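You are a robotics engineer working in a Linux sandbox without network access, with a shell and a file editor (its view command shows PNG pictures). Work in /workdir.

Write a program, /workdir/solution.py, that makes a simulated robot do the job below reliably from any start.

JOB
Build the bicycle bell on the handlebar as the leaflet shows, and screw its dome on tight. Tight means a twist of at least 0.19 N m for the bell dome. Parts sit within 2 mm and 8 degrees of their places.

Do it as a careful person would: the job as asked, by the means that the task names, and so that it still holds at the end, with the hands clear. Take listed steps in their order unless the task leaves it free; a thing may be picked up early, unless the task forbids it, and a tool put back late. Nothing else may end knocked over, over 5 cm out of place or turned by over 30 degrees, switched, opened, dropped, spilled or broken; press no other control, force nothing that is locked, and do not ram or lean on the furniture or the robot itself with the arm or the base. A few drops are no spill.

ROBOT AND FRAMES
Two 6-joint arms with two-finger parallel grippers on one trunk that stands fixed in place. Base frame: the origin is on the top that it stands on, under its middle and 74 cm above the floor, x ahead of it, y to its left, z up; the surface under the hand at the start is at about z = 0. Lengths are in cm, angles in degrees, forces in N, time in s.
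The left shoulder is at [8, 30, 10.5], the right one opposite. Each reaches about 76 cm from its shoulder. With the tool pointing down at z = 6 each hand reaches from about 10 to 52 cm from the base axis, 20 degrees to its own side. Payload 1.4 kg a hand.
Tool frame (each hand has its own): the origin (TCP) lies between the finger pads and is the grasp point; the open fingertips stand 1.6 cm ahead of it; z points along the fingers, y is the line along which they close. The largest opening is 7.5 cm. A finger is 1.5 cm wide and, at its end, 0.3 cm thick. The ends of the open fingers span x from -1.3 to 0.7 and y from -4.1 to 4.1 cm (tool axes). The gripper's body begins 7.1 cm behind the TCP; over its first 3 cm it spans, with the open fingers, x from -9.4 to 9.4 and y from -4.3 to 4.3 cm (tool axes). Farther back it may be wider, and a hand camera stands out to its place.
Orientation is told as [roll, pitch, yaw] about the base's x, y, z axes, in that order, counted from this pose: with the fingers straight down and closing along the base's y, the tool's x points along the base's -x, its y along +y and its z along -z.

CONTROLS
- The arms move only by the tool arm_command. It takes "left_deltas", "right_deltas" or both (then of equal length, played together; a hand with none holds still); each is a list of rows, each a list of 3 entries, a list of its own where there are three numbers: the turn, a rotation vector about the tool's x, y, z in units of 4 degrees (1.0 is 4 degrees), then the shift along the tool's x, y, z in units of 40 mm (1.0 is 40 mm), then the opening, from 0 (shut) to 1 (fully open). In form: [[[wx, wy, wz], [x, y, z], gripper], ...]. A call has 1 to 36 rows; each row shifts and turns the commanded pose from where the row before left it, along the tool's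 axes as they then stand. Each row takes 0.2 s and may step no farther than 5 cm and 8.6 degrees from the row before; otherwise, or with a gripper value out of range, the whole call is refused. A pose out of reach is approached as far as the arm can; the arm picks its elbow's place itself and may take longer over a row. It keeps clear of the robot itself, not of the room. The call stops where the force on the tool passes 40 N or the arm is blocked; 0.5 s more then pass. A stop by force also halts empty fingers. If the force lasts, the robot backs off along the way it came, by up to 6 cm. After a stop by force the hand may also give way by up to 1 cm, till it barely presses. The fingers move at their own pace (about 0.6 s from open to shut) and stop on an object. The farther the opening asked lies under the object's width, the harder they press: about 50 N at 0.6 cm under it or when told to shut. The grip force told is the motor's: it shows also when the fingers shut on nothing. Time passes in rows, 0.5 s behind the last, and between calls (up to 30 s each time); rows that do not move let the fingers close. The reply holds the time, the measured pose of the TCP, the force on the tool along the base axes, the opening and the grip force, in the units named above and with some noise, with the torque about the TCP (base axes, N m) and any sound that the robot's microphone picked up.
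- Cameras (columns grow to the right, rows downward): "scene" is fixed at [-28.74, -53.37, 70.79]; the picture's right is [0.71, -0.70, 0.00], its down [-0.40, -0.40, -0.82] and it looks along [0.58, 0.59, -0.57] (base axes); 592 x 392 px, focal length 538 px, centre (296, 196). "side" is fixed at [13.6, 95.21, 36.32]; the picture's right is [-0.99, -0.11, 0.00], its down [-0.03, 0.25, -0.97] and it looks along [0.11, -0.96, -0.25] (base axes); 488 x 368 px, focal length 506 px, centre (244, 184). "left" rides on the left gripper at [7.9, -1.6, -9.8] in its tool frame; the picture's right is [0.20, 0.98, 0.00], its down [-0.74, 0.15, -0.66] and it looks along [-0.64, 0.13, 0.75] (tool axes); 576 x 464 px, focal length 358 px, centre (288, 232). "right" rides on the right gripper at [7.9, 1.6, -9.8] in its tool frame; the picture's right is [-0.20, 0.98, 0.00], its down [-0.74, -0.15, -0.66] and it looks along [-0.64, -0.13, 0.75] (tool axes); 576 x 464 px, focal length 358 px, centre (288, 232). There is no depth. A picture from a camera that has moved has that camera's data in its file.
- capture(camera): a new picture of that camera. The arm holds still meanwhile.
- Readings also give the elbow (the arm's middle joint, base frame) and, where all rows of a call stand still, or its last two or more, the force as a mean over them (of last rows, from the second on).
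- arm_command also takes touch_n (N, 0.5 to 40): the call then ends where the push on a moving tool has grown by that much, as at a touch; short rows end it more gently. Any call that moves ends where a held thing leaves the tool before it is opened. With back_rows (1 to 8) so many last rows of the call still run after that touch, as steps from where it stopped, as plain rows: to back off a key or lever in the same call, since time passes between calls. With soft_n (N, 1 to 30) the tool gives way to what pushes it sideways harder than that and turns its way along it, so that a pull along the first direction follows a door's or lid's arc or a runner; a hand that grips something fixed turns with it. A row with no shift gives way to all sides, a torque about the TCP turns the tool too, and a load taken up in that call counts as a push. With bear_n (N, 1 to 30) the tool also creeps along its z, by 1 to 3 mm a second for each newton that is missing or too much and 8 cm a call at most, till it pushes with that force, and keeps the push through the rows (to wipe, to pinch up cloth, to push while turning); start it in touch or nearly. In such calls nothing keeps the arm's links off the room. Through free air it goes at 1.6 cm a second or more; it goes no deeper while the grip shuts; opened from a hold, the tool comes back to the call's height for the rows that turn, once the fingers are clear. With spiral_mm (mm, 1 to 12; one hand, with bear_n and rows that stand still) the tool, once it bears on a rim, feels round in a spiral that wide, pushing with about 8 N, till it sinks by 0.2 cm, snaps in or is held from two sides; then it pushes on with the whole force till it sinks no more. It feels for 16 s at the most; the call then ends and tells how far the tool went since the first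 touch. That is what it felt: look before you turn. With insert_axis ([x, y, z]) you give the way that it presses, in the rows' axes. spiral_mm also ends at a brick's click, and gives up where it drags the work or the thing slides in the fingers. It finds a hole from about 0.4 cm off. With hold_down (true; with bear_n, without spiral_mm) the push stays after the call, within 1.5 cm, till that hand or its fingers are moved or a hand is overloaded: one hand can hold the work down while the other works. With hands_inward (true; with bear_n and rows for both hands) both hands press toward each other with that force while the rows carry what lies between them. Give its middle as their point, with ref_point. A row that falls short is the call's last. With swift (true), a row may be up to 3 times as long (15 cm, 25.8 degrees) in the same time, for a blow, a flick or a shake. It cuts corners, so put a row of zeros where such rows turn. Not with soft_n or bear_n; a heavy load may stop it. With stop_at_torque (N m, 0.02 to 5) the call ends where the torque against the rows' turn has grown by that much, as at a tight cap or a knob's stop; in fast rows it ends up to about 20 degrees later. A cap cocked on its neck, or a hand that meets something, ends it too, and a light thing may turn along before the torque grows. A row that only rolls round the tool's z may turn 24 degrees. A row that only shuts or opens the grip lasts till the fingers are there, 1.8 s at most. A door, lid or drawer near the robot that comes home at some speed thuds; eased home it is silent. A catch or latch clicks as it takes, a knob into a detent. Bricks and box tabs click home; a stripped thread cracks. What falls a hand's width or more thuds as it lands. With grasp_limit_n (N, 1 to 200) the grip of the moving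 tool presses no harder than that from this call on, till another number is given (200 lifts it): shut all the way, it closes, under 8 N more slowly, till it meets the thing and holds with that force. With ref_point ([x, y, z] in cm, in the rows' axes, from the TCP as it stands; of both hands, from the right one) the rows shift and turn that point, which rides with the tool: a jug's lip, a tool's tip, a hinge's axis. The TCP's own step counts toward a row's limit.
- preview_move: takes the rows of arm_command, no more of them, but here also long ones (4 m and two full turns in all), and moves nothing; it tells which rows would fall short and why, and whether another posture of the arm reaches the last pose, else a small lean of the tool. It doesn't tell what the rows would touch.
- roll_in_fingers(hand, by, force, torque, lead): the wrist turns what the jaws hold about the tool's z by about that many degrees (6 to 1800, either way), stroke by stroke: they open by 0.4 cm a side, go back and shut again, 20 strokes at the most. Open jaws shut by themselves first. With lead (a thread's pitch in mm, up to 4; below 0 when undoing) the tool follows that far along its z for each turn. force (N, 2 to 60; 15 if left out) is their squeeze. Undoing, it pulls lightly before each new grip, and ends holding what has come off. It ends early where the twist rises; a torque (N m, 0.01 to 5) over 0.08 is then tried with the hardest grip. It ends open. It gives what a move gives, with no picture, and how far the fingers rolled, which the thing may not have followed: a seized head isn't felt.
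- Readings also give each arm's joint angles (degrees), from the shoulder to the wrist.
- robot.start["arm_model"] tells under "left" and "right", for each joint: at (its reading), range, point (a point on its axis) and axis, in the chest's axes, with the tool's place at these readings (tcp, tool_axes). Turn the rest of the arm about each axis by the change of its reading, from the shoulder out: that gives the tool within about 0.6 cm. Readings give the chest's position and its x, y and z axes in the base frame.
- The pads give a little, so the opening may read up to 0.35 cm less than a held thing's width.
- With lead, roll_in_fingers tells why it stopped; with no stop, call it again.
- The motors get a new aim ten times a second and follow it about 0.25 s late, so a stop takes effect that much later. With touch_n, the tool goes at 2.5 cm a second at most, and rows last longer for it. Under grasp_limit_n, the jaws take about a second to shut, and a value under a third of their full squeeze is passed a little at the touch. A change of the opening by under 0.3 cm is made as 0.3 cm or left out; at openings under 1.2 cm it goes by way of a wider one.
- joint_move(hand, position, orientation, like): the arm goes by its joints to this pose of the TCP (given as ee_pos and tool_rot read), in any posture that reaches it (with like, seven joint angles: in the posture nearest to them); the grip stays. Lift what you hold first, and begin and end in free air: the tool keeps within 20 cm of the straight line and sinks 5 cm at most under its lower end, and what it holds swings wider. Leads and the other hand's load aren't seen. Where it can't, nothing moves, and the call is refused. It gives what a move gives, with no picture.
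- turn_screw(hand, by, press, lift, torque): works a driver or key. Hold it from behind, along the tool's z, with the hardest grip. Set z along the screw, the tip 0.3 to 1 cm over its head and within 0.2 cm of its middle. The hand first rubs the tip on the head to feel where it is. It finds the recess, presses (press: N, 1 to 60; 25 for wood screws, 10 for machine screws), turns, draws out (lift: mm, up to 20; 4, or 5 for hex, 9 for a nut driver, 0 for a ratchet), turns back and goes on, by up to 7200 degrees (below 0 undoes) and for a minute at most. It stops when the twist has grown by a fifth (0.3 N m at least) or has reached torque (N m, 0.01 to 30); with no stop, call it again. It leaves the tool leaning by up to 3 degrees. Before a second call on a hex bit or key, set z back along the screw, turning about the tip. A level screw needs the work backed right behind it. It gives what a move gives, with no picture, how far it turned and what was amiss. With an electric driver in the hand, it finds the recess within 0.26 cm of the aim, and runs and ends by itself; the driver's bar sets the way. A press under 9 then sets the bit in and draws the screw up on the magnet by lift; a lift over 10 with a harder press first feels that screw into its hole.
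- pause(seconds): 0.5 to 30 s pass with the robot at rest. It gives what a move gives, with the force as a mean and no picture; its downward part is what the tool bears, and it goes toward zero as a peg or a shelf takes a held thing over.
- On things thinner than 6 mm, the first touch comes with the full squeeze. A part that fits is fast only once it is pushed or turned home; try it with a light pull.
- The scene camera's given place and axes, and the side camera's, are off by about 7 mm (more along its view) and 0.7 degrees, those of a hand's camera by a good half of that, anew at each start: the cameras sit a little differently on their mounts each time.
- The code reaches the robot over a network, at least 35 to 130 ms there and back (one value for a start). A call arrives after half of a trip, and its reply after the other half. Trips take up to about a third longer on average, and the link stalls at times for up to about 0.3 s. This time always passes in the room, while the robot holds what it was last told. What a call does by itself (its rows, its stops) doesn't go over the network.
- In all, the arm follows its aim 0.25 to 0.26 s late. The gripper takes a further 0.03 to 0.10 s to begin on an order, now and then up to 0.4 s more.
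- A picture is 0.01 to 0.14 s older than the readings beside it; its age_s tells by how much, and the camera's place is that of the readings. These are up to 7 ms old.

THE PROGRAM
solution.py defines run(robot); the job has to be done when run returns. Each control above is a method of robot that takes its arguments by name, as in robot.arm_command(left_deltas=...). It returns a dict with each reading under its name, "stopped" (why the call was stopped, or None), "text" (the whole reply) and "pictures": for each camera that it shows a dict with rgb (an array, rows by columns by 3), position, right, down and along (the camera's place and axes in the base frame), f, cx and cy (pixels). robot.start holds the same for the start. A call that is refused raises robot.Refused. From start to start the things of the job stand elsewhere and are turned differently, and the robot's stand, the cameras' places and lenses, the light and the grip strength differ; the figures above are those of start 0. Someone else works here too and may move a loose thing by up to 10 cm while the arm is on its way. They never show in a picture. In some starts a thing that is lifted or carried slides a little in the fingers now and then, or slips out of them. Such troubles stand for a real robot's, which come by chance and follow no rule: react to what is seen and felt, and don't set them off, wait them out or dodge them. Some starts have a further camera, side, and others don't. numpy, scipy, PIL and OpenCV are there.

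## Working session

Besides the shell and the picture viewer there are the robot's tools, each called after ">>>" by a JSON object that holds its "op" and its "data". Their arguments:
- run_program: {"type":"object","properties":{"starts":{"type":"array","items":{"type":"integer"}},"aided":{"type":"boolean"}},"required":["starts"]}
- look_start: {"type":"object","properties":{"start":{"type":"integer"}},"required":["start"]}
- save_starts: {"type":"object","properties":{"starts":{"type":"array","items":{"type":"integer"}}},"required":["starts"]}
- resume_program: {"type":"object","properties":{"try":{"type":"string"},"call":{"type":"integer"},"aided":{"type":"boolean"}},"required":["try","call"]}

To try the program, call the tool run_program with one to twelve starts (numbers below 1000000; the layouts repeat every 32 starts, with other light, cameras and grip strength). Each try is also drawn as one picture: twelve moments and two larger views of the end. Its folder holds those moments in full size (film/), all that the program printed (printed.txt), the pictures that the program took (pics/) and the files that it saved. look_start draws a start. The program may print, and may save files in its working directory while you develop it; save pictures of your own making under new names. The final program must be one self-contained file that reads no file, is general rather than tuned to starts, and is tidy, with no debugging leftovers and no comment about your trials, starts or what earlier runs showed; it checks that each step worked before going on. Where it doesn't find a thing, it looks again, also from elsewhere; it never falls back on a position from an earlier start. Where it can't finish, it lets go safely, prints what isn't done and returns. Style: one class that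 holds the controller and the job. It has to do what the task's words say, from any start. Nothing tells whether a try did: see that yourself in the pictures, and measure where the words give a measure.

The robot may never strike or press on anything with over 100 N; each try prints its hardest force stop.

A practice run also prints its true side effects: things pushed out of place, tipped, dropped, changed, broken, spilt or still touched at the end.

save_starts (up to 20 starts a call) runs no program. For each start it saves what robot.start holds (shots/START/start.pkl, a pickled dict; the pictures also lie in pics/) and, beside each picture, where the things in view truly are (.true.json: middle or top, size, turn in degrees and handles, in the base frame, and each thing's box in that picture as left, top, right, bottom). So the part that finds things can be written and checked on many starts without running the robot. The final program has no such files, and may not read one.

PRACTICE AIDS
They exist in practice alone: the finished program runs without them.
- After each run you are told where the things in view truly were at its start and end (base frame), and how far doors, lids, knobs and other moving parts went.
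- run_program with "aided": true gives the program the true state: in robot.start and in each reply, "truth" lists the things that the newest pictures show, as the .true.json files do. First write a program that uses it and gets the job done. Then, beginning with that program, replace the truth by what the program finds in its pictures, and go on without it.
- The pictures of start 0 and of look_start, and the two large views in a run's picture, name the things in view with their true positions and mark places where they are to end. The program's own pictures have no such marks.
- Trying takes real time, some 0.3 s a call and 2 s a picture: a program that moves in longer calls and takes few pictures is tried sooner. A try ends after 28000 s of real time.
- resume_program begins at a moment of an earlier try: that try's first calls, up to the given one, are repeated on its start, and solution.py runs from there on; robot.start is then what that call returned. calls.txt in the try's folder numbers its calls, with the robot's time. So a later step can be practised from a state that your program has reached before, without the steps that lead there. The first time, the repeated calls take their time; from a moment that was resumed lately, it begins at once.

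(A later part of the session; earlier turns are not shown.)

```bash
cd /workdir; ls; ls dev; wc -l dev/p*.py
```

```text
dev
pics
runs
shots
solution.py
start0
v
__pycache__
a1.pkl
a1.py
base.pkl
base.py
base2.pkl
big0.pkl
big1.pkl
build.py
cal
calls.py
crops.py
data.py
e_dome.py
e_dome2.py
e_res.py
e_survey.py
e_touch.py
ed.py
f2.py
f3.py
fitshapes.py
geo.py
kin.py
lib.py
logged.py
m_base.py
m_base2.py
m_dome.py
m_fing.py
m_fing2.py
m_parts.py
m_scene.py
m_scene2.py
matches.pkl
mont.py
mounts.pkl
o.txt
o0.txt
o1.txt
p1_geometry.py
p2_shapes.py
p3_vision.py
p4_arm.py
p5_job.py
par.sh
res.sh
scene.pkl
scene2.pkl
seats.sh
sfm.py
shape.py
shw.py
t1.py
t10.py
t11.py
t12.py
t2.py
t3.py
t4.py
t5.py
t5b.py
t6.py
t7.py
t8.py
t9.py
truth.py
v1.py
v2.py
v3.py
v4.py
v8.py
v9.py
w1.py
w2.py
w3.py
w4.py
w5.py
walk34.pkl
walk43.pkl
walk59.pkl
  138 dev/p1_geometry.py
  119 dev/p2_shapes.py
  225 dev/p3_vision.py
  128 dev/p4_arm.py
  777 dev/p5_job.py
 1387 total
```

```bash
cd /workdir/dev; cat p1_geometry.py p2_shapes.py
```

```text
"""Builds the bicycle bell: lever, gear, bridge and striker go on their pins, then the dome is screwed on.

Lengths are in cm, angles in degrees, poses are 4x4 matrices in the base frame unless told otherwise.
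Things are found and measured by fitting the edges of simple solid models to the hand cameras' pictures.
"""
from itertools import product
from types import SimpleNamespace as NS

import cv2
import numpy as np
from numpy.linalg import inv, norm
from scipy.optimize import least_squares
from scipy.spatial.transform import Rotation

# ---------------------------------------------------------------------------------------------- poses

X, Y, Z = np.eye(3)


def unit(v):
    return v / np.maximum(norm(v, axis=-1, keepdims=True), 1e-12)


def pose(turn=(0, 0, 0), shift=(0, 0, 0)):
    """The pose with this rotation vector and shift; both may be stacked."""
    turn, shift = np.broadcast_arrays(np.array(turn, float), np.array(shift, float))
    T = np.zeros(turn.shape[:-1] + (4, 4))
    T[..., :3, :3] = Rotation.from_rotvec(turn.reshape(-1, 3), degrees=True).as_matrix().reshape(turn.shape + (3,))
    T[..., :3, 3] = shift
    T[..., 3, 3] = 1
    return T


def twist(T):
    """The rotation vector and the shift of a pose, as six numbers."""
    turn = Rotation.from_matrix(T[..., :3, :3].reshape(-1, 3, 3)).as_rotvec(degrees=True)
    return np.concatenate([turn.reshape(T.shape[:-2] + (3,)), T[..., :3, 3]], -1)


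def nudged(T, step):
    """T turned about its own origin and shifted, both along the outer axes."""
    out = pose(step[..., :3]) @ T
    out[..., :3, 3] = T[..., :3, 3] + step[..., 3:]
    return out


def gap(goal, T):
    """The step that nudges T to the goal."""
    return np.concatenate([twist(goal @ inv(T))[..., :3], goal[..., :3, 3] - T[..., :3, 3]], -1)


def shifted(T, shift):
    return pose(shift=shift) @ T


def carry(T, points):
    points = np.asarray(points, float)
    moved = points @ np.swapaxes(T[..., :3, :3], -1, -2)
    return moved + (T[..., None, :3, 3] if points.ndim > 1 else T[..., :3, 3])


def angle(a, b):
    return np.degrees(np.arccos(np.clip((unit(a) * unit(b)).sum(-1), -1, 1)))


def heading(v):
    return np.degrees(np.arctan2(v[..., 1], v[..., 0]))


def wrap(degrees):
    return (degrees + 180) % 360 - 180


# --------------------------------------------------------------------------------------------- shapes

def arc(radius, start=0, end=360, count=20, at=(0, 0)):
    a = np.radians(np.linspace(start, end, count, endpoint=end - start < 360))
    return np.c_[np.cos(a), np.sin(a)] * radius + at


def oblong(x, y, corner=0., at=(0, 0)):
    """A rectangle of these half sizes with rounded corners."""
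    return np.concatenate([arc(max(corner, 1e-3), 90 * i, 90 * i + 90, 5 if corner > .2 else 2,
                               (sx * (x - corner + 1e-3), sy * (y - corner + 1e-3)))
                           for i, (sx, sy) in enumerate([(1, 1), (-1, 1), (-1, -1), (1, -1)])]) + at


def loft(layers, paint, T=np.eye(4), kind='solid', trust=1., step=.07):
    """A body through outlines at rising heights, with points strewn along its edges.

    A 'solid' is convex, hides what is behind it and is in the way; a 'hole', a 'trim' and a 'mirror' only show edges.
    """
    V = carry(T, [np.c_[outline, np.full(len(outline), z)] for outline, z in layers])
    W = np.roll(V, -1, 1)
    sides = unit(np.cross(W[1:] - V[:-1], V[1:] - W[:-1])) * (-1 if kind == 'hole' else 1)
    caps = np.array([-T[:3, 2], T[:3, 2]])
    faces = np.concatenate([np.broadcast_to(caps[0], V[:1].shape), sides, np.broadcast_to(caps[1], V[:1].shape)])

    def flat(*arrays):
        return np.concatenate([a.reshape(-1, 3) for a in arrays])

    starts, spans = flat(V, V[:-1]), flat(W - V, V[1:] - V[:-1])
    counts = np.ceil(norm(spans, axis=1) / step - .1).astype(int)
    edge = np.repeat(np.arange(len(counts)), counts)
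    share = np.concatenate([(np.arange(n) + .5) / n for n in counts if n])
    normals = flat(sides, caps)
    return NS(kind=kind, corners=flat(V), normals=normals, offsets=(normals * flat(V[:-1], V[[0, -1], 0])).sum(1),
              points=starts[edge] + spans[edge] * share[:, None], runs=spans[edge] / counts[edge, None],
              face_a=flat(faces[:-1], np.roll(sides, 1, 1))[edge], face_b=flat(faces[1:], sides)[edge],
              paint=np.full(len(edge), PAINTS.index(paint)), trust=np.full(len(edge), trust),
              hole=np.full(len(edge), kind == 'hole'), mirror=np.full(len(edge), kind == 'mirror'))


def prism(outline, low, high, paint, **options):
    return loft([(outline, low), (outline, high)], paint, **options)


def lathe(profile, paint, at=(0, 0), **options):
    return loft([(arc(r, count=36 if profile[0][0] > .9 else 16, at=at), z) for r, z in profile], paint, **options)


def disc(radius, low, high, paint, at=(0, 0), **options):
    return lathe([(radius, low), (radius, high)], paint, at, **options)


def bore(radius, low, high, at=(0, 0)):
    return disc(radius, low, high, 'plain', at, kind='hole')


def shape(*bodies):
    whole = NS(solids=[b for b in bodies if b.kind == 'solid'])
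    for key in ('corners', 'points', 'runs', 'face_a', 'face_b', 'paint', 'trust', 'hole', 'mirror'):
        setattr(whole, key, np.concatenate([getattr(b, key) for b in bodies]))
    whole.crease = (whole.face_a * whole.face_b).sum(1) < .6
    return whole


PAINTS = ['plain', 'red', 'blue', 'brass', 'wood', 'ivory', 'bright']

TABLE_TO_FLOOR = 7.3  # height of the bell base's floor over the table
LEVER_PIN, GEAR_PIN, PIN_TOP, POST_TOP = np.array([-1.905, -.405]), np.array([0, 1.36]), 1.23, 2.7
PIN_LINE = heading(GEAR_PIN - LEVER_PIN)
STANDS = {'gear': (4, 3, 1.6), 'bridge': (3.5, 2.8, 2.)}  # where these parts are served, from the board's middle
BOARD_TOP = 1.2
DOME_RADIUS = 2.88
LEAFLET_LEAN = 28


def bell_shape():
    """The bell's base on its handlebar and bracket; the origin is the middle of its floor, y points to the bracket."""
    bracket, along_bar = pose(shift=[0, 8.55, 0]), pose([-90, 0, 0], [0, 0, -2.23])
    rim = np.r_[arc(2.81, -134, 166, 40), arc(2.69, 166, -134, 40)]
    return shape(
        disc(2.81, -.1, 0, 'plain', trust=.5), prism(rim, 0, .33, 'plain', kind='trim', step=.15),
        *[lathe([(.18, 0), (.18, PIN_TOP - .07), (.11, PIN_TOP)], 'brass', at, trust=2.)
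          for at in (LEVER_PIN, GEAR_PIN)],
        disc(.36, 0, .4, 'plain'), lathe([(.23, .4), (.23, POST_TOP - .08), (.15, POST_TOP)], 'plain', trust=2.),
        prism(oblong(3, 5), -TABLE_TO_FLOOR, -6.47, 'blue', T=bracket, trust=.3, step=.25),
        prism(oblong(1.74, 1.83), -6.47, -.64, 'blue', T=bracket, trust=.3, step=.25),
        *[disc(.42, -6.47, -6.45, 'plain', (x, y), T=bracket, kind='trim', step=.2)
          for x, y in product((-2.33, 2.33), (-4.13, 4.13))],
        *[disc(.35, -.64, -.62, 'plain', (x, 0), T=bracket, kind='trim', step=.2) for x in (-1.2, 1.2)],
        disc(1.11, -4, 12.47, 'plain', T=along_bar, trust=.5, step=.25),
        disc(1.55, -15.5, -4, 'plain', T=along_bar, trust=.05, step=.5))


def lever_shape():
    """The origin is the bottom of the hub's hole, x points to the thumb pad."""
    bend = pose([0, 0, -4])
    pad = [(oblong(.294 - cut, .838 - cut, .12 - cut, (2.617, 0)), z)
           for cut, z in ((.08, .03), (0, .11), (0, 1.28), (.08, 1.36))]
    return shape(prism(np.array([(-2.13, -.505), (0, -.456), (0, .456), (-2.13, .505)]), 0, .2, 'red'),
                 prism(oblong(1.2, .35, at=(1.2, 0)), 0, .2, 'red', T=bend), loft(pad, 'red', T=bend),
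                 disc(.446, 0, .77, 'red'), bore(.209, 0, .77))


def striker_shape():
    weights = [body for x in (-1.52, 1.52) for body in (disc(.625, 1.23, 1.35, 'brass', (x, 0), trust=2.),
                                                        disc(.29, 1.35, 1.44, 'plain', (x, 0)))]
    return shape(prism(oblong(1.985, .58, .58), .96, 1.16, 'plain'), disc(.39, 0, .96, 'plain'),
                 bore(.255, 0, 1.16), *weights)


def dome_shape():
    def profile(count):
        return [(DOME_RADIUS, 0), *(arc(1, 0, 81, count) ** .74 * [DOME_RADIUS, 1.7] + [0, .87])]

    return shape(lathe(profile(4), 'plain', trust=0., step=1), lathe(profile(22), 'plain', kind='mirror', step=.25),
                 disc(.47, 2.53, 2.62, 'plain', trust=2.))


def board_shape():
    stands = [disc(.55, BOARD_TOP, 1.6, 'plain', at, trust=0., step=1) for at in product((-3.7, 3.7), (-2.9, 2.9))]
    return shape(prism(oblong(7.5, 6.2), 0, BOARD_TOP, 'wood', step=.3), *stands)


def leaflet_shape():
    """Drawn a little too large; the origin is the middle of its front foot, x points away from the reader."""
    top = oblong(1.5, 23.5, at=(26.5 * np.tan(np.radians(LEAFLET_LEAN)), 0))
    return shape(loft([(oblong(11, 23.5, at=(9.65, 0)), 0), (top, 27.5)], 'bright', step=9))


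FINGER = np.array([(-7.1, -9.4, 2.4), (-5.8, -6.9, 2.2), (-4.2, -5.41, 1.77), (-2.9, -4.43, 1.3), (-1.6, -3.39, .81),
                   (-.6, -2.55, .56), (.2, -1.87, .48), (1, -1.09, .37), (1.6, -.44, .29)])  # z, far edge, thickness


def finger_shape(opening):
    """Both fingers and the palm in the tool frame."""
    bodies = [prism(oblong(4.5, 5, at=(-4.1, 0)), -10, -7.1, 'plain', trust=0., step=9)]
    for side in (1, -1):
        layers = []
        for z, far, thick in FINGER:
            near, pad = .564 + .013 * (1.6 - z), opening / 2 - .012 + .047 * (1.6 - z)
            outline = np.array([(far, pad), (near, pad), (near, pad + thick), (far, pad + min(thick, .45))])
            layers.append(((outline * [1, side])[::side], z))
        for pair in zip(layers, layers[1:]):
            body = loft(pair, 'plain', step=.12)
            body.trust *= (np.abs(unit(body.runs)[:, 2]) > .3) & (pair[0][1] > -4.5) | (body.points[:, 2] > 1.59)
            bodies.append(body)
    return shape(*bodies)


SHAPES = {
    'bell': bell_shape(), 'board': board_shape(), 'leaflet': leaflet_shape(), 'lever': lever_shape(),
    'gear': shape(disc(.93, .5, .8, 'ivory'), disc(.39, 0, .5, 'plain', trust=.3), bore(.206, 0, .8)),
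    'bridge': shape(prism(oblong(1.76, .46, .46), 0, .42, 'blue'), *[bore(.22, 0, .42, (x, 0)) for x in (-1.3, 1.3)]),
    'striker': striker_shape(), 'dome': dome_shape(),
}

# How a thing is spotted: the paint and the area of its patch, how far from the patch its anchor may be,
# the yaws that look different, the ways it may lie (roll and pitch), and how well its edges have to match.
UPRIGHT = (0, 0)
LOOKS = {
    'bell': NS(paint='blue', area=(12, 200), anchor=(0, 8.55, -4.3), span=3, yaws=360, rests=[UPRIGHT], match=.25),
    'board': NS(paint='wood', area=(50, 400), anchor=(0, 0, 1.2), span=4, yaws=180, rests=[UPRIGHT], match=.6),
    'lever': NS(paint='red', area=(1, 12), anchor=(.6, 0, .4), span=1, yaws=360,
                rests=[UPRIGHT, (90, -6), (-90, -2), (180, -12)], match=.5),
    'gear': NS(paint='ivory', area=(.6, 5), anchor=(0, 0, .7), span=.5, yaws=1,
               rests=[UPRIGHT, (180, 0)], match=.5),
    'bridge': NS(paint='blue', area=(.8, 7), anchor=(0, 0, .3), span=.7, yaws=180,
                 rests=[UPRIGHT, (90, 0)], match=.6),
    'striker': NS(paint='brass', area=(.02, 3), anchor=(1.52, 0, 1.3), span=.8, yaws=360,
                  rests=[UPRIGHT, (79, 0), (180, 0)], match=.45),
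    'dome': NS(paint='ivory', area=(2, 40), anchor=(0, 0, 2), span=1.6, yaws=1, rests=[UPRIGHT], match=.3),
}


def lying(name, rest, floor=0.):
    """A thing's pose when it lies in this way on a floor of this height."""
    T = pose(Y * rest[1]) @ pose(X * rest[0])
    return shifted(T, Z * (floor - carry(T, SHAPES[name].corners)[:, 2].min()))



def in_hand(body):
    """A shape as it looks between the fingers, which shade its ivory and fill its mirror."""
    paint = np.where(body.paint == PAINTS.index('ivory'), 0, body.paint)
    return NS(**{**vars(body), 'paint': paint, 'mirror': np.zeros_like(body.mirror)})
```

```bash
cd /workdir/dev; cat p3_vision.py p4_arm.py
```

```text
# --------------------------------------------------------------------------------------------- vision

HORIZON_DIP = .1  # how far under the level a mirror shows the far edge of the table


def ramp(value, low, high):
    return np.clip((value - low) / (high - low), 0, 1)


def picture(shot, T=None):
    """A picture made ready for fitting: its tone, how much each pixel looks like each paint, and its camera."""
    rgb = shot['rgb'].astype(np.float32)
    r, g, b = np.moveaxis(cv2.GaussianBlur(rgb, (0, 0), .8), 2, 0)
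    light = (r + g + b) / 3 + 10
    warm = ramp((r - b) / light, .14, .3)
    red = ramp((r - np.maximum(g, b)) / light, .4, .75)
    yellow = (np.minimum(r, g) - b) / light
    brass = ramp(cv2.morphologyEx(yellow.clip(np.median(yellow)), cv2.MORPH_TOPHAT, np.ones((27, 27))), .08, .24)
    tints = [0 * r, red, ramp((b - np.maximum(r, g)) / light, .2, .42), brass,
             warm * (1 - red), (1 - warm) * ramp(np.minimum(r, b), 70, 120), ramp(np.minimum(r, b), 70, 120)]
    if T is None:
        T = pose(shift=shot['position'])
        T[:3, :3] = Rotation.from_matrix(np.transpose([shot['right'], shot['down'], shot['along']])).as_matrix()
    return NS(tone=cv2.GaussianBlur(np.sqrt(rgb + 4), (0, 0), .6), tints=np.array(tints), T=T, f=shot['f'],
              centre=np.array([shot['cx'], shot['cy']]) - .5, size=np.array(rgb.shape[1::-1]), screens=[])


def project(pic, points):
    seen = carry(inv(pic.T), points)
    return seen[..., :2] / np.maximum(seen[..., 2:], 1e-3) * pic.f + pic.centre


def framed(pic, pixels, border=3):
    return ((pixels > border) & (pixels < pic.size - 1 - border)).all(-1)


def cast(pic, pixel, height):
    """Where the ray through a pixel comes down to this height."""
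    ray = pic.T[:3, :3] @ np.r_[(pixel - pic.centre) / pic.f, 1]
    return pic.T[:3, 3] + ray * (height - pic.T[2, 3]) / min(ray[2], -1e-3)


def hidden(placed, eye, points, slack):
    """Which points lie behind or inside the placed shapes, these grown by the slack."""
    out = np.zeros(len(points), bool)
    for body, T in placed:
        back = inv(T)
        start, ends = carry(back, eye), carry(back, points)
        for solid in body.solids:
            a = solid.normals @ start - solid.offsets - slack
            b = ends @ solid.normals.T - solid.offsets - slack
            near = ~((a > 0) & (b > 0)).any(1)
            b = b[near]
            cross = a / np.where(a == b, 1e-9, a - b)
            out[near] |= np.where(a > 0, cross, 0).max(1) < np.where(b > 0, cross, 1).min(1)
    return out


def uncovered(pic):
    """Which pixels show something else than the camera's own hand."""
    pixels = np.mgrid[2:pic.size[1]:4, 2:pic.size[0]:4][::-1]
    far = carry(pic.T, 20 * np.c_[(pixels.reshape(2, -1).T - pic.centre) / pic.f, np.ones(pixels[0].size)])
    free = ~hidden(pic.screens, pic.T[:3, 3], far, .15).reshape(pixels.shape[1:])
    return cv2.resize(free.astype(np.uint8), tuple(pic.size), interpolation=cv2.INTER_NEAREST)


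def edges(body, T, pic, screens=(), stride=1):
    """The edge points of a shape that the picture should show, with their pixels and outward directions."""
    eye = carry(inv(T), pic.T[:3, 3])
    rays, faces = unit(eye - body.points), np.array([body.face_a, body.face_b])
    facing = (faces * rays).sum(2)
    front, skyward = facing > 0, 2 * facing * (faces @ T[2, :3]) > rays @ T[2, :3] - HORIZON_DIP
    outline = (front[0] != front[1]) & ~body.hole
    horizon = (skyward[0] != skyward[1]) & body.mirror & front.all(0)
    k = np.flatnonzero((outline | horizon | body.crease & front.any(0)) & (body.trust > 0))[::stride]
    k = k[~hidden([(body, np.eye(4))], eye, body.points[k], -.012)]
    points = carry(T, body.points[k])
    pixels = project(pic, points)
    run = project(pic, carry(T, body.points[k] + body.runs[k])) - pixels
    normals = unit(run[:, ::-1] * [1, -1])
    outward = project(pic, carry(T, body.points[k] + .01 * (body.face_a[k] + body.face_b[k]))) - pixels
    normals *= np.where((normals * outward).sum(1, keepdims=True) < 0, -1, 1)
    weight = np.minimum(norm(run, axis=1), 6) * body.trust[k] * np.where(outline | horizon | body.hole, 1, .4)[k]
    paint = np.where(horizon, PAINTS.index('ivory'), body.paint * outline)[k]
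    shown = framed(pic, pixels) & ~hidden([*pic.screens, *screens], pic.T[:3, 3], points, .06)
    return NS(points=points[shown], pixels=pixels[shown], normals=normals[shown], weight=weight[shown],
              paint=paint[shown], share=weight[shown].sum() / max(weight.sum(), 1e-9))


def tint_at(pic, paint, pixels):
    column, row = np.moveaxis(np.clip(np.rint(pixels).astype(int), 0, pic.size - 1), -1, 0)
    return pic.tints[paint, row, column]


def tone_at(pic, pixels):
    return cv2.remap(pic.tone, pixels.astype(np.float32), None, cv2.INTER_LINEAR, borderMode=cv2.BORDER_REPLICATE)


def probe(pic, edge, reach):
    """How far outward of each edge point the likeliest edge of the picture lies, and how clear it is."""
    steps = np.arange(-reach - .5, reach + .51, .25)
    line = edge.pixels[:, None] + steps[:, None] * edge.normals[:, None]
    aside = edge.normals[:, None, ::-1] * [.7, -.7]
    profile = (tone_at(pic, line - aside) + tone_at(pic, line) + tone_at(pic, line + aside)) / 3
    slope, steps, line = norm(profile[:, 4:] - profile[:, :-4], axis=2), steps[2:-2], line[:, 2:-2]
    peak = np.pad((slope[:, 1:-1] >= slope[:, 2:]) & (slope[:, 1:-1] > slope[:, :-2]), ((0, 0), (1, 1)))
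    across, paint = 2 * edge.normals[:, None], edge.paint[:, None]
    parting = tint_at(pic, paint, line - across) - tint_at(pic, paint, line + across)
    fitting = np.where(paint > 0, .25 + ramp(parting, 0, .5), 1)
    merit = peak * np.minimum(slope, 2) * fitting * np.exp(-.5 * (steps / (.7 * reach)) ** 2)
    i, j = np.arange(len(merit)), merit.argmax(1).clip(2, len(steps) - 3)
    before, top, after = slope[i, j - 2], slope[i, j], slope[i, j + 2]
    between = np.clip(.25 * (before - after) / np.minimum(before - 2 * top + after, -1e-6), -.25, .25)
    return steps[j] + between, np.minimum(top, 1) ** 2 * np.minimum(fitting[i, j], 1) * (merit.max(1) > .05)


def fit(body, T, pic, spread, reaches=(4, 3, 2, 1.5), screens=(), expected=None, axes=np.eye(3)):
    """The pose near T whose edges lie on the picture's.

    spread tells how far it may be turned and shifted from the expected pose, along the given axes.
    """
    expected, axes = T if expected is None else expected, np.kron(np.eye(2), axes)
    stiffness = axes / np.square(spread) @ axes.T
    for reach in reaches:
        edge = edges(body, T, pic, screens)
        if len(edge.points) < 12:
            return NS(T=T, match=0., share=0., sureness=0 * stiffness)
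        miss, clear = probe(pic, edge, reach)
        weight = edge.weight * clear / (1 + (miss / (.1 * reach ** 2 + .3)) ** 2) / max(reach, 2)
        seen = carry(inv(pic.T), edge.points)
        by_shift = (np.c_[edge.normals, -(edge.normals * seen[:, :2]).sum(1) / seen[:, 2]]
                    * pic.f / seen[:, 2:]) @ pic.T[:3, :3].T
        J = np.c_[np.radians(np.cross(edge.points - T[:3, 3], by_shift)), by_shift]
        sureness = J.T @ (J * weight[:, None])
        step = np.linalg.solve(sureness + stiffness, J.T @ (weight * miss) + stiffness @ gap(expected, T))
        T = nudged(T, step)
    found = np.average(clear * np.exp(-(miss - J @ step) ** 2), weights=edge.weight)
    painted = (edge.paint > 0) * edge.weight
    inside = (tint_at(pic, edge.paint, edge.pixels - 2 * edge.normals) @ painted + 1) / (painted.sum() + 1)
    return NS(T=T, match=found * np.sqrt(inside), share=edge.share, sureness=sureness)


def slide(body, T, pic, span, screens=(), width=2.5):
    """Slides a shape level across the picture, up to span pixels, to where its edges fall best."""
    edge = edges(body, T, pic, screens, stride=2 + len(body.points) // 1500)
    if len(edge.points) < 8:
        return 0., T
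    count = int(np.ceil(span / width))
    shifts = np.mgrid[-count:count + 1, -count:count + 1].reshape(2, -1).T * width
    inner, outer = (edge.pixels + shifts[:, None] + side * width * edge.normals for side in (-1, 1))
    contrast = np.minimum(norm(tone_at(pic, inner) - tone_at(pic, outer), axis=2) / 3, 1)
    parting = tint_at(pic, edge.paint, inner) - tint_at(pic, edge.paint, outer)
    scores = np.average(contrast + parting, axis=1, weights=edge.weight) * np.sqrt(edge.share)
    middle = edge.points.mean(0)
    return scores.max(), shifted(T, cast(pic, project(pic, middle) + shifts[scores.argmax()], middle[2]) - middle)


WIDE, NARROW = (9, 7, 6, 5, 4, 3, 2, 1.5), (4, 3, 2, 1.5, 1.5)


def blobs(pic, name):
    """The patches that may belong to a thing, largest first."""
    look = LOOKS[name]
    mask = (pic.tints[PAINTS.index(look.paint)] > .5) * uncovered(pic)
    _, _, stats, middles = cv2.connectedComponentsWithStats(mask)
    found = []
    for count, pixel in zip(stats[1:, 4], middles[1:]):
        spot = cast(pic, pixel, 1.2)
        scale = pic.f / norm(spot - pic.T[:3, 3])
        if look.area[0] < count / scale ** 2 < look.area[1] and scale > 7 and norm(spot) < 70:
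            found.append(NS(pixel=pixel, spot=spot, scale=scale, area=count / scale ** 2))
    return sorted(found, key=lambda blob: -blob.area)


def search(name, pic, blob, rest, floor, spread, screens=()):
    """Tries a thing at a patch in every yaw, lying in this way on a floor of this height."""
    body, look = SHAPES[name], LOOKS[name]
    poses = pose(np.outer(range(0, look.yaws if rest == UPRIGHT else 360, 12), Z)) @ lying(name, rest, floor)
    spot, large = cast(pic, blob.pixel, carry(poses[0], look.anchor)[2]), look.span > 2
    tries = sorted((slide(body, shifted(T, spot - carry(T, look.anchor)), pic, look.span * blob.scale, screens,
                          6 if large else 2) for T in poses), key=lambda tried: -tried[0])
    reaches = (18, 13) + WIDE if large else WIDE[3:]
    return max((fit(body, T, pic, spread, reaches, screens) for _, T in tries[:3]), key=lambda found: found.match)


def measure(body, pic, expected, tight, loose, screens=(), axes=np.eye(3)):
    """The pose of a thing near the expected one: within the tight spread, unless the loose one fits clearly better."""
    starts = [(expected, NARROW), (expected, WIDE), (slide(body, expected, pic, 15, screens)[1], WIDE[2:])]
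    near, free = (max((fit(body, T, pic, spread, reaches, screens, expected, axes) for T, reaches in starts),
                      key=lambda found: found.match) for spread in (tight, loose))
    near.note = free.note = np.r_[near.match, free.match, gap(free.T, near.T)]  # dbg
    return free if free.match > 1.05 * near.match + .05 else near


def camera_on_tool(pic):
    """Corrects the told place of a hand's camera by where its own fingers show in a picture."""
    view = NS(**vars(pic))
    view.T, view.screens = DOWN @ inv(pic.tool) @ pic.T, []
    starts = [slide(pic.fingers, shifted(DOWN, Z * depth), view, 24)[1] for depth in (-.4, 0, .4)]
    best = max((fit(pic.fingers, T, view, [.3, .3, .3, .5, .5, .5], WIDE) for T in starts), key=lambda f: f.match)
    return inv(best.T) @ view.T, best.match


def find_leaflet(pics, bell):
    """The leaflet's pose behind the handlebar, from where its printed face and its bright foot stand out."""
    lean = np.array([np.sin(np.radians(LEAFLET_LEAN)), 0, np.cos(np.radians(LEAFLET_LEAN))])
    foot, rises = np.outer(np.linspace(-19, 19, 8), Y), np.outer(np.linspace(3, 27, 5), lean)
    face = np.r_[rises - 18 * Y, rises - 6 * Y, rises + 6 * Y, rises + 18 * Y]
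    beside = np.r_[rises - 24 * Y, rises + 24 * Y]
    grid = np.mgrid[-30:31:2, 5:36, -20:51:2].reshape(3, -1).T
    poses = bell @ pose(np.outer(grid[:, 0], Z), np.c_[grid[:, 1:], np.full(len(grid), -TABLE_TO_FLOOR)])
    scores = np.zeros(len(poses))
    for pic in pics:
        bright, brush = pic.tints[PAINTS.index('bright')], np.ones((5, 5))
        lines = cv2.morphologyEx(pic.tone.mean(2), cv2.MORPH_BLACKHAT, brush) * cv2.dilate(bright, brush)
        printed, free = ramp(cv2.blur(lines, (31, 31)), .03, .12), uncovered(pic)
        for image, points, weight in ((bright, foot + 1.3 * lean, 2), (bright, foot - 1.5 * X, -2),
                                      (printed, face, 1), (printed, beside, -1)):
            pixels = project(pic, carry(poses, points))
            column, row = np.moveaxis(np.clip(pixels, 0, pic.size - 1).astype(int), -1, 0)
            votes = (image - .4 * (weight > 0)) * free
            scores += weight * (votes[row, column] * framed(pic, pixels)).sum(1)
    return poses[scores.argmax()]


# ----------------------------------------------------------------------------------------------- arms

HANDS = ('left', 'right')
JOINTS = [0, 1, 3, 4, 5, 6]  # the readings list a third joint that this arm doesn't have
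DOWN = pose([0, 180, 0])  # the tool pointing down, closing along y
TIP = 1.6  # from the TCP to the fingertips
WIDEST = 7.5


def read_tool(reading, hand):
    turn = Rotation.from_euler('xyz', reading[hand + '_tool_rot'], degrees=True).as_rotvec(degrees=True)
    return pose(turn, reading[hand + '_ee_pos']) @ DOWN


def arm_model(start, hand):
    told = start['arm_model'][hand]
    chest = pose(shift=start['chest position'])
    chest[:3, :3] = np.transpose(start['chest axes'])
    home = pose(Rotation.from_matrix(np.transpose(told['tool_axes'])).as_rotvec(degrees=True), told['tcp'])
    points, lens = carry(chest, np.array(told['point'])[JOINTS]), picture(start['pictures'][hand])
    return NS(at=np.array(told['at'])[JOINTS], limits=np.array(told['range'])[JOINTS], home=chest @ home,
              points=points, axes=unit(np.array(told['axis'])[JOINTS] @ chest[:3, :3].T), foot=points[0] * [1, 1, 0],
              offsets=np.zeros(6), drift=np.eye(4), lens=lens,
              mount=inv(read_tool(start, hand)) @ lens.T, opening=WIDEST, held=None, parked=False)


def forward(arm, q):
    """The tool's pose at these joint angles, and how a degree of each joint nudges it."""
    T, axes, points = np.eye(4), [], []
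    for i, (axis, point) in enumerate(zip(arm.axes, arm.points)):
        T = T @ pose(shift=point) @ pose(np.multiply.outer(q[..., i] - arm.at[i], axis)) @ pose(shift=-point)
        axes.append(T[..., :3, :3] @ axis)
        points.append(carry(T, point))
    T, axes = T @ arm.home, np.stack(axes, -1)
    levers = T[..., :3, 3:] - np.stack(points, -1)
    return T, np.concatenate([axes, np.radians(np.cross(axes, levers, axis=-2))], -2)


def inverse(arm, T):
    """Joint angles for these tool poses, elbow up, and how many degrees the tightest joint has to spare."""
    q = np.tile(arm.at, T.shape[:-2] + (1,))
    bearing = heading(carry(T, [-4.4, 0, -12]) - arm.foot)
    q[..., 0] = bearing * arm.axes[0, 2]
    q[..., 5] = wrap(heading(T[..., :3, 1]) - 90 - bearing) * np.sign(arm.axes[5, 2])
    scale = np.array([.3, .3, .3, 1, 1, 1])
    for _ in range(12):
        reached, J = forward(arm, q)
        miss, J = gap(T, reached) * scale, J * scale[:, None]
        Jt = np.swapaxes(J, -1, -2)
        step = np.linalg.solve(Jt @ J + 1e-4 * np.eye(6), Jt @ miss[..., None])[..., 0]
        q = q + step / np.maximum(np.abs(step).max(-1, keepdims=True) / 30, 1)
    spare = np.minimum(q - arm.limits[:, 0], arm.limits[:, 1] - q).min(-1)
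    return q, np.where(norm(miss, axis=-1) < .02, spare, -90)


def between(a, b, step, turn=7.):
    """Poses on the straight way from a to b, without a."""
    way = gap(b, a)
    count = int(np.ceil(max(norm(way[3:]) / step, norm(way[:3]) / turn, 1e-6)))
    return nudged(a, np.outer(np.arange(1, count + 1) / count, way))


def hull_points(opening):
    """Points on the skin of the hand with its camera, in the tool frame."""
    fingers = []
    for z in np.r_[TIP:-2:-.3, -2:-7.2:-.85]:
        far, thick = (np.interp(z, FINGER[:, 0], column) for column in FINGER[:, 1:].T)
        pad = opening / 2 + .047 * (TIP - z)
        for share in np.linspace(0, 1, 3 + int(-far / .4) if z > -2 else 4):
            x, back = far + share * (.57 - far), pad + thick * share + min(thick, .45) * (1 - share)
            fingers += [(x, side * y, z) for side in (1, -1) for y in (pad, back)]
    body = [*product((-9.4, -6, -2.5, 1), (-4.6, 0, 4.6), (-7.1, -10)), *product((6.5, 9.4), (-3, 3), (-8.8, -12)),
            *[(x, y, z) for z in (-14, -19, -24) for x, y in arc(5, count=8, at=(-4.4, 0))]]
    return np.array(fingers + body)


def clearance(points, placed, enough=3., margin=0.):
    """How far each stack of points keeps from the placed shapes, beyond its margins; more than enough isn't told."""
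    least = np.full(points.shape[:-1], float(enough))
    for body, T in placed:
        local = carry(inv(T), points)
        for solid in body.solids:
            near = ((local > solid.corners.min(0) - enough) & (local < solid.corners.max(0) + enough)).all(-1)
            least[near] = np.minimum(least[near], (local[near] @ solid.normals.T - solid.offsets).max(-1))
    return (least - margin).min(-1)


# ---------------------------------------------------------------------------------------------- parts

def grasps(name, *kinds):
    """The ways to hold a part: the tool's poses in its frame, the widths, and whether it can be seated so.

    Each kind tells the width, the point that is pinched, how far the fingertips pass it, and the yaws and tilts.
    """
    found = []
    for kind, (width, point, depth, yaws, tilts) in enumerate(kinds):
        tools = np.array([pose(Z * yaw, point) @ pose(Y * tilt) @ DOWN @ pose(shift=[-.06, 0, depth - TIP])
                          for yaw, tilt in product(yaws, tilts)])
        free = clearance(carry(tools, hull_points(width + .3)), [(SHAPES[name], np.eye(4))]) > 0
        found += [(T, width, kind) for T in tools[free]]
    tools, widths, kind = map(np.array, zip(*found))
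    apart = norm(gap(tools[:, None], tools)[..., :3], axis=-1)
    return NS(tools=tools, widths=widths, seats=kind == 0,
              swap=np.where((kind[:, None] == kind) & (apart < 17), (apart / 10) ** 2, np.inf))


STEEP, ROUND = range(-16, 17, 4), range(-180, 180, 4)
ANY_YAW, BOTH_WAYS = range(0, 360, 15), (0, 180)
TURNING = ('lever', 'striker')  # these spin on their pins, and have to point a certain way

# The parts in the leaflet's order: the seat on the bell, the height at which the part meets its pin,
# the yaws that make no difference, and the grasps.
PARTS = {
    'lever': NS(seat=pose(Z * (PIN_LINE + 180), [*LEVER_PIN, 0]), entry=PIN_TOP, alike=(0,), grasps=grasps(
        'lever', (.89, (0, 0, .62), .24, ANY_YAW, STEEP[::2]),
        *[(.59, (2.61, y - .18, .85), .15, (86, 266), ROUND) for y in (-.6, 0, .6)])),
    'gear': NS(seat=pose(shift=[*GEAR_PIN, 0]), entry=PIN_TOP, alike=ANY_YAW, grasps=grasps(
        'gear', (1.86, (0, 0, .65), .35, (0,), STEEP), (1.86, (0, 0, .5), .15, (0,), ROUND))),
    'bridge': NS(seat=pose(Z * PIN_LINE, [*(LEVER_PIN + GEAR_PIN) / 2, .8]), entry=PIN_TOP, alike=BOTH_WAYS,
                 grasps=grasps('bridge', (3.52, (0, 0, .3), .2, (90,), STEEP), (3.52, (0, 0, .21), .15, (90,), ROUND))),
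    'striker': NS(seat=pose(Z * 90, [0, 0, .4]), entry=POST_TOP, alike=BOTH_WAYS, grasps=grasps(
        'striker', (4.29, (0, 0, 1.29), .4, (90,), STEEP), (4.29, (0, 0, 1.25), .25, (90,), ROUND),
        (1.16, (0, 0, 1.06), .3, (0,), STEEP), (.78, (0, 0, .3), .1, (90,), ROUND))),
    'dome': NS(seat=pose(shift=[0, 0, .8]), entry=1.25, alike=ANY_YAW, grasps=grasps(
        'dome', (2 * DOME_RADIUS, (0, 0, .9), .5, (0,), (0,)), (2 * DOME_RADIUS, (0, 0, .9), .5, (0,), STEEP))),
}
```

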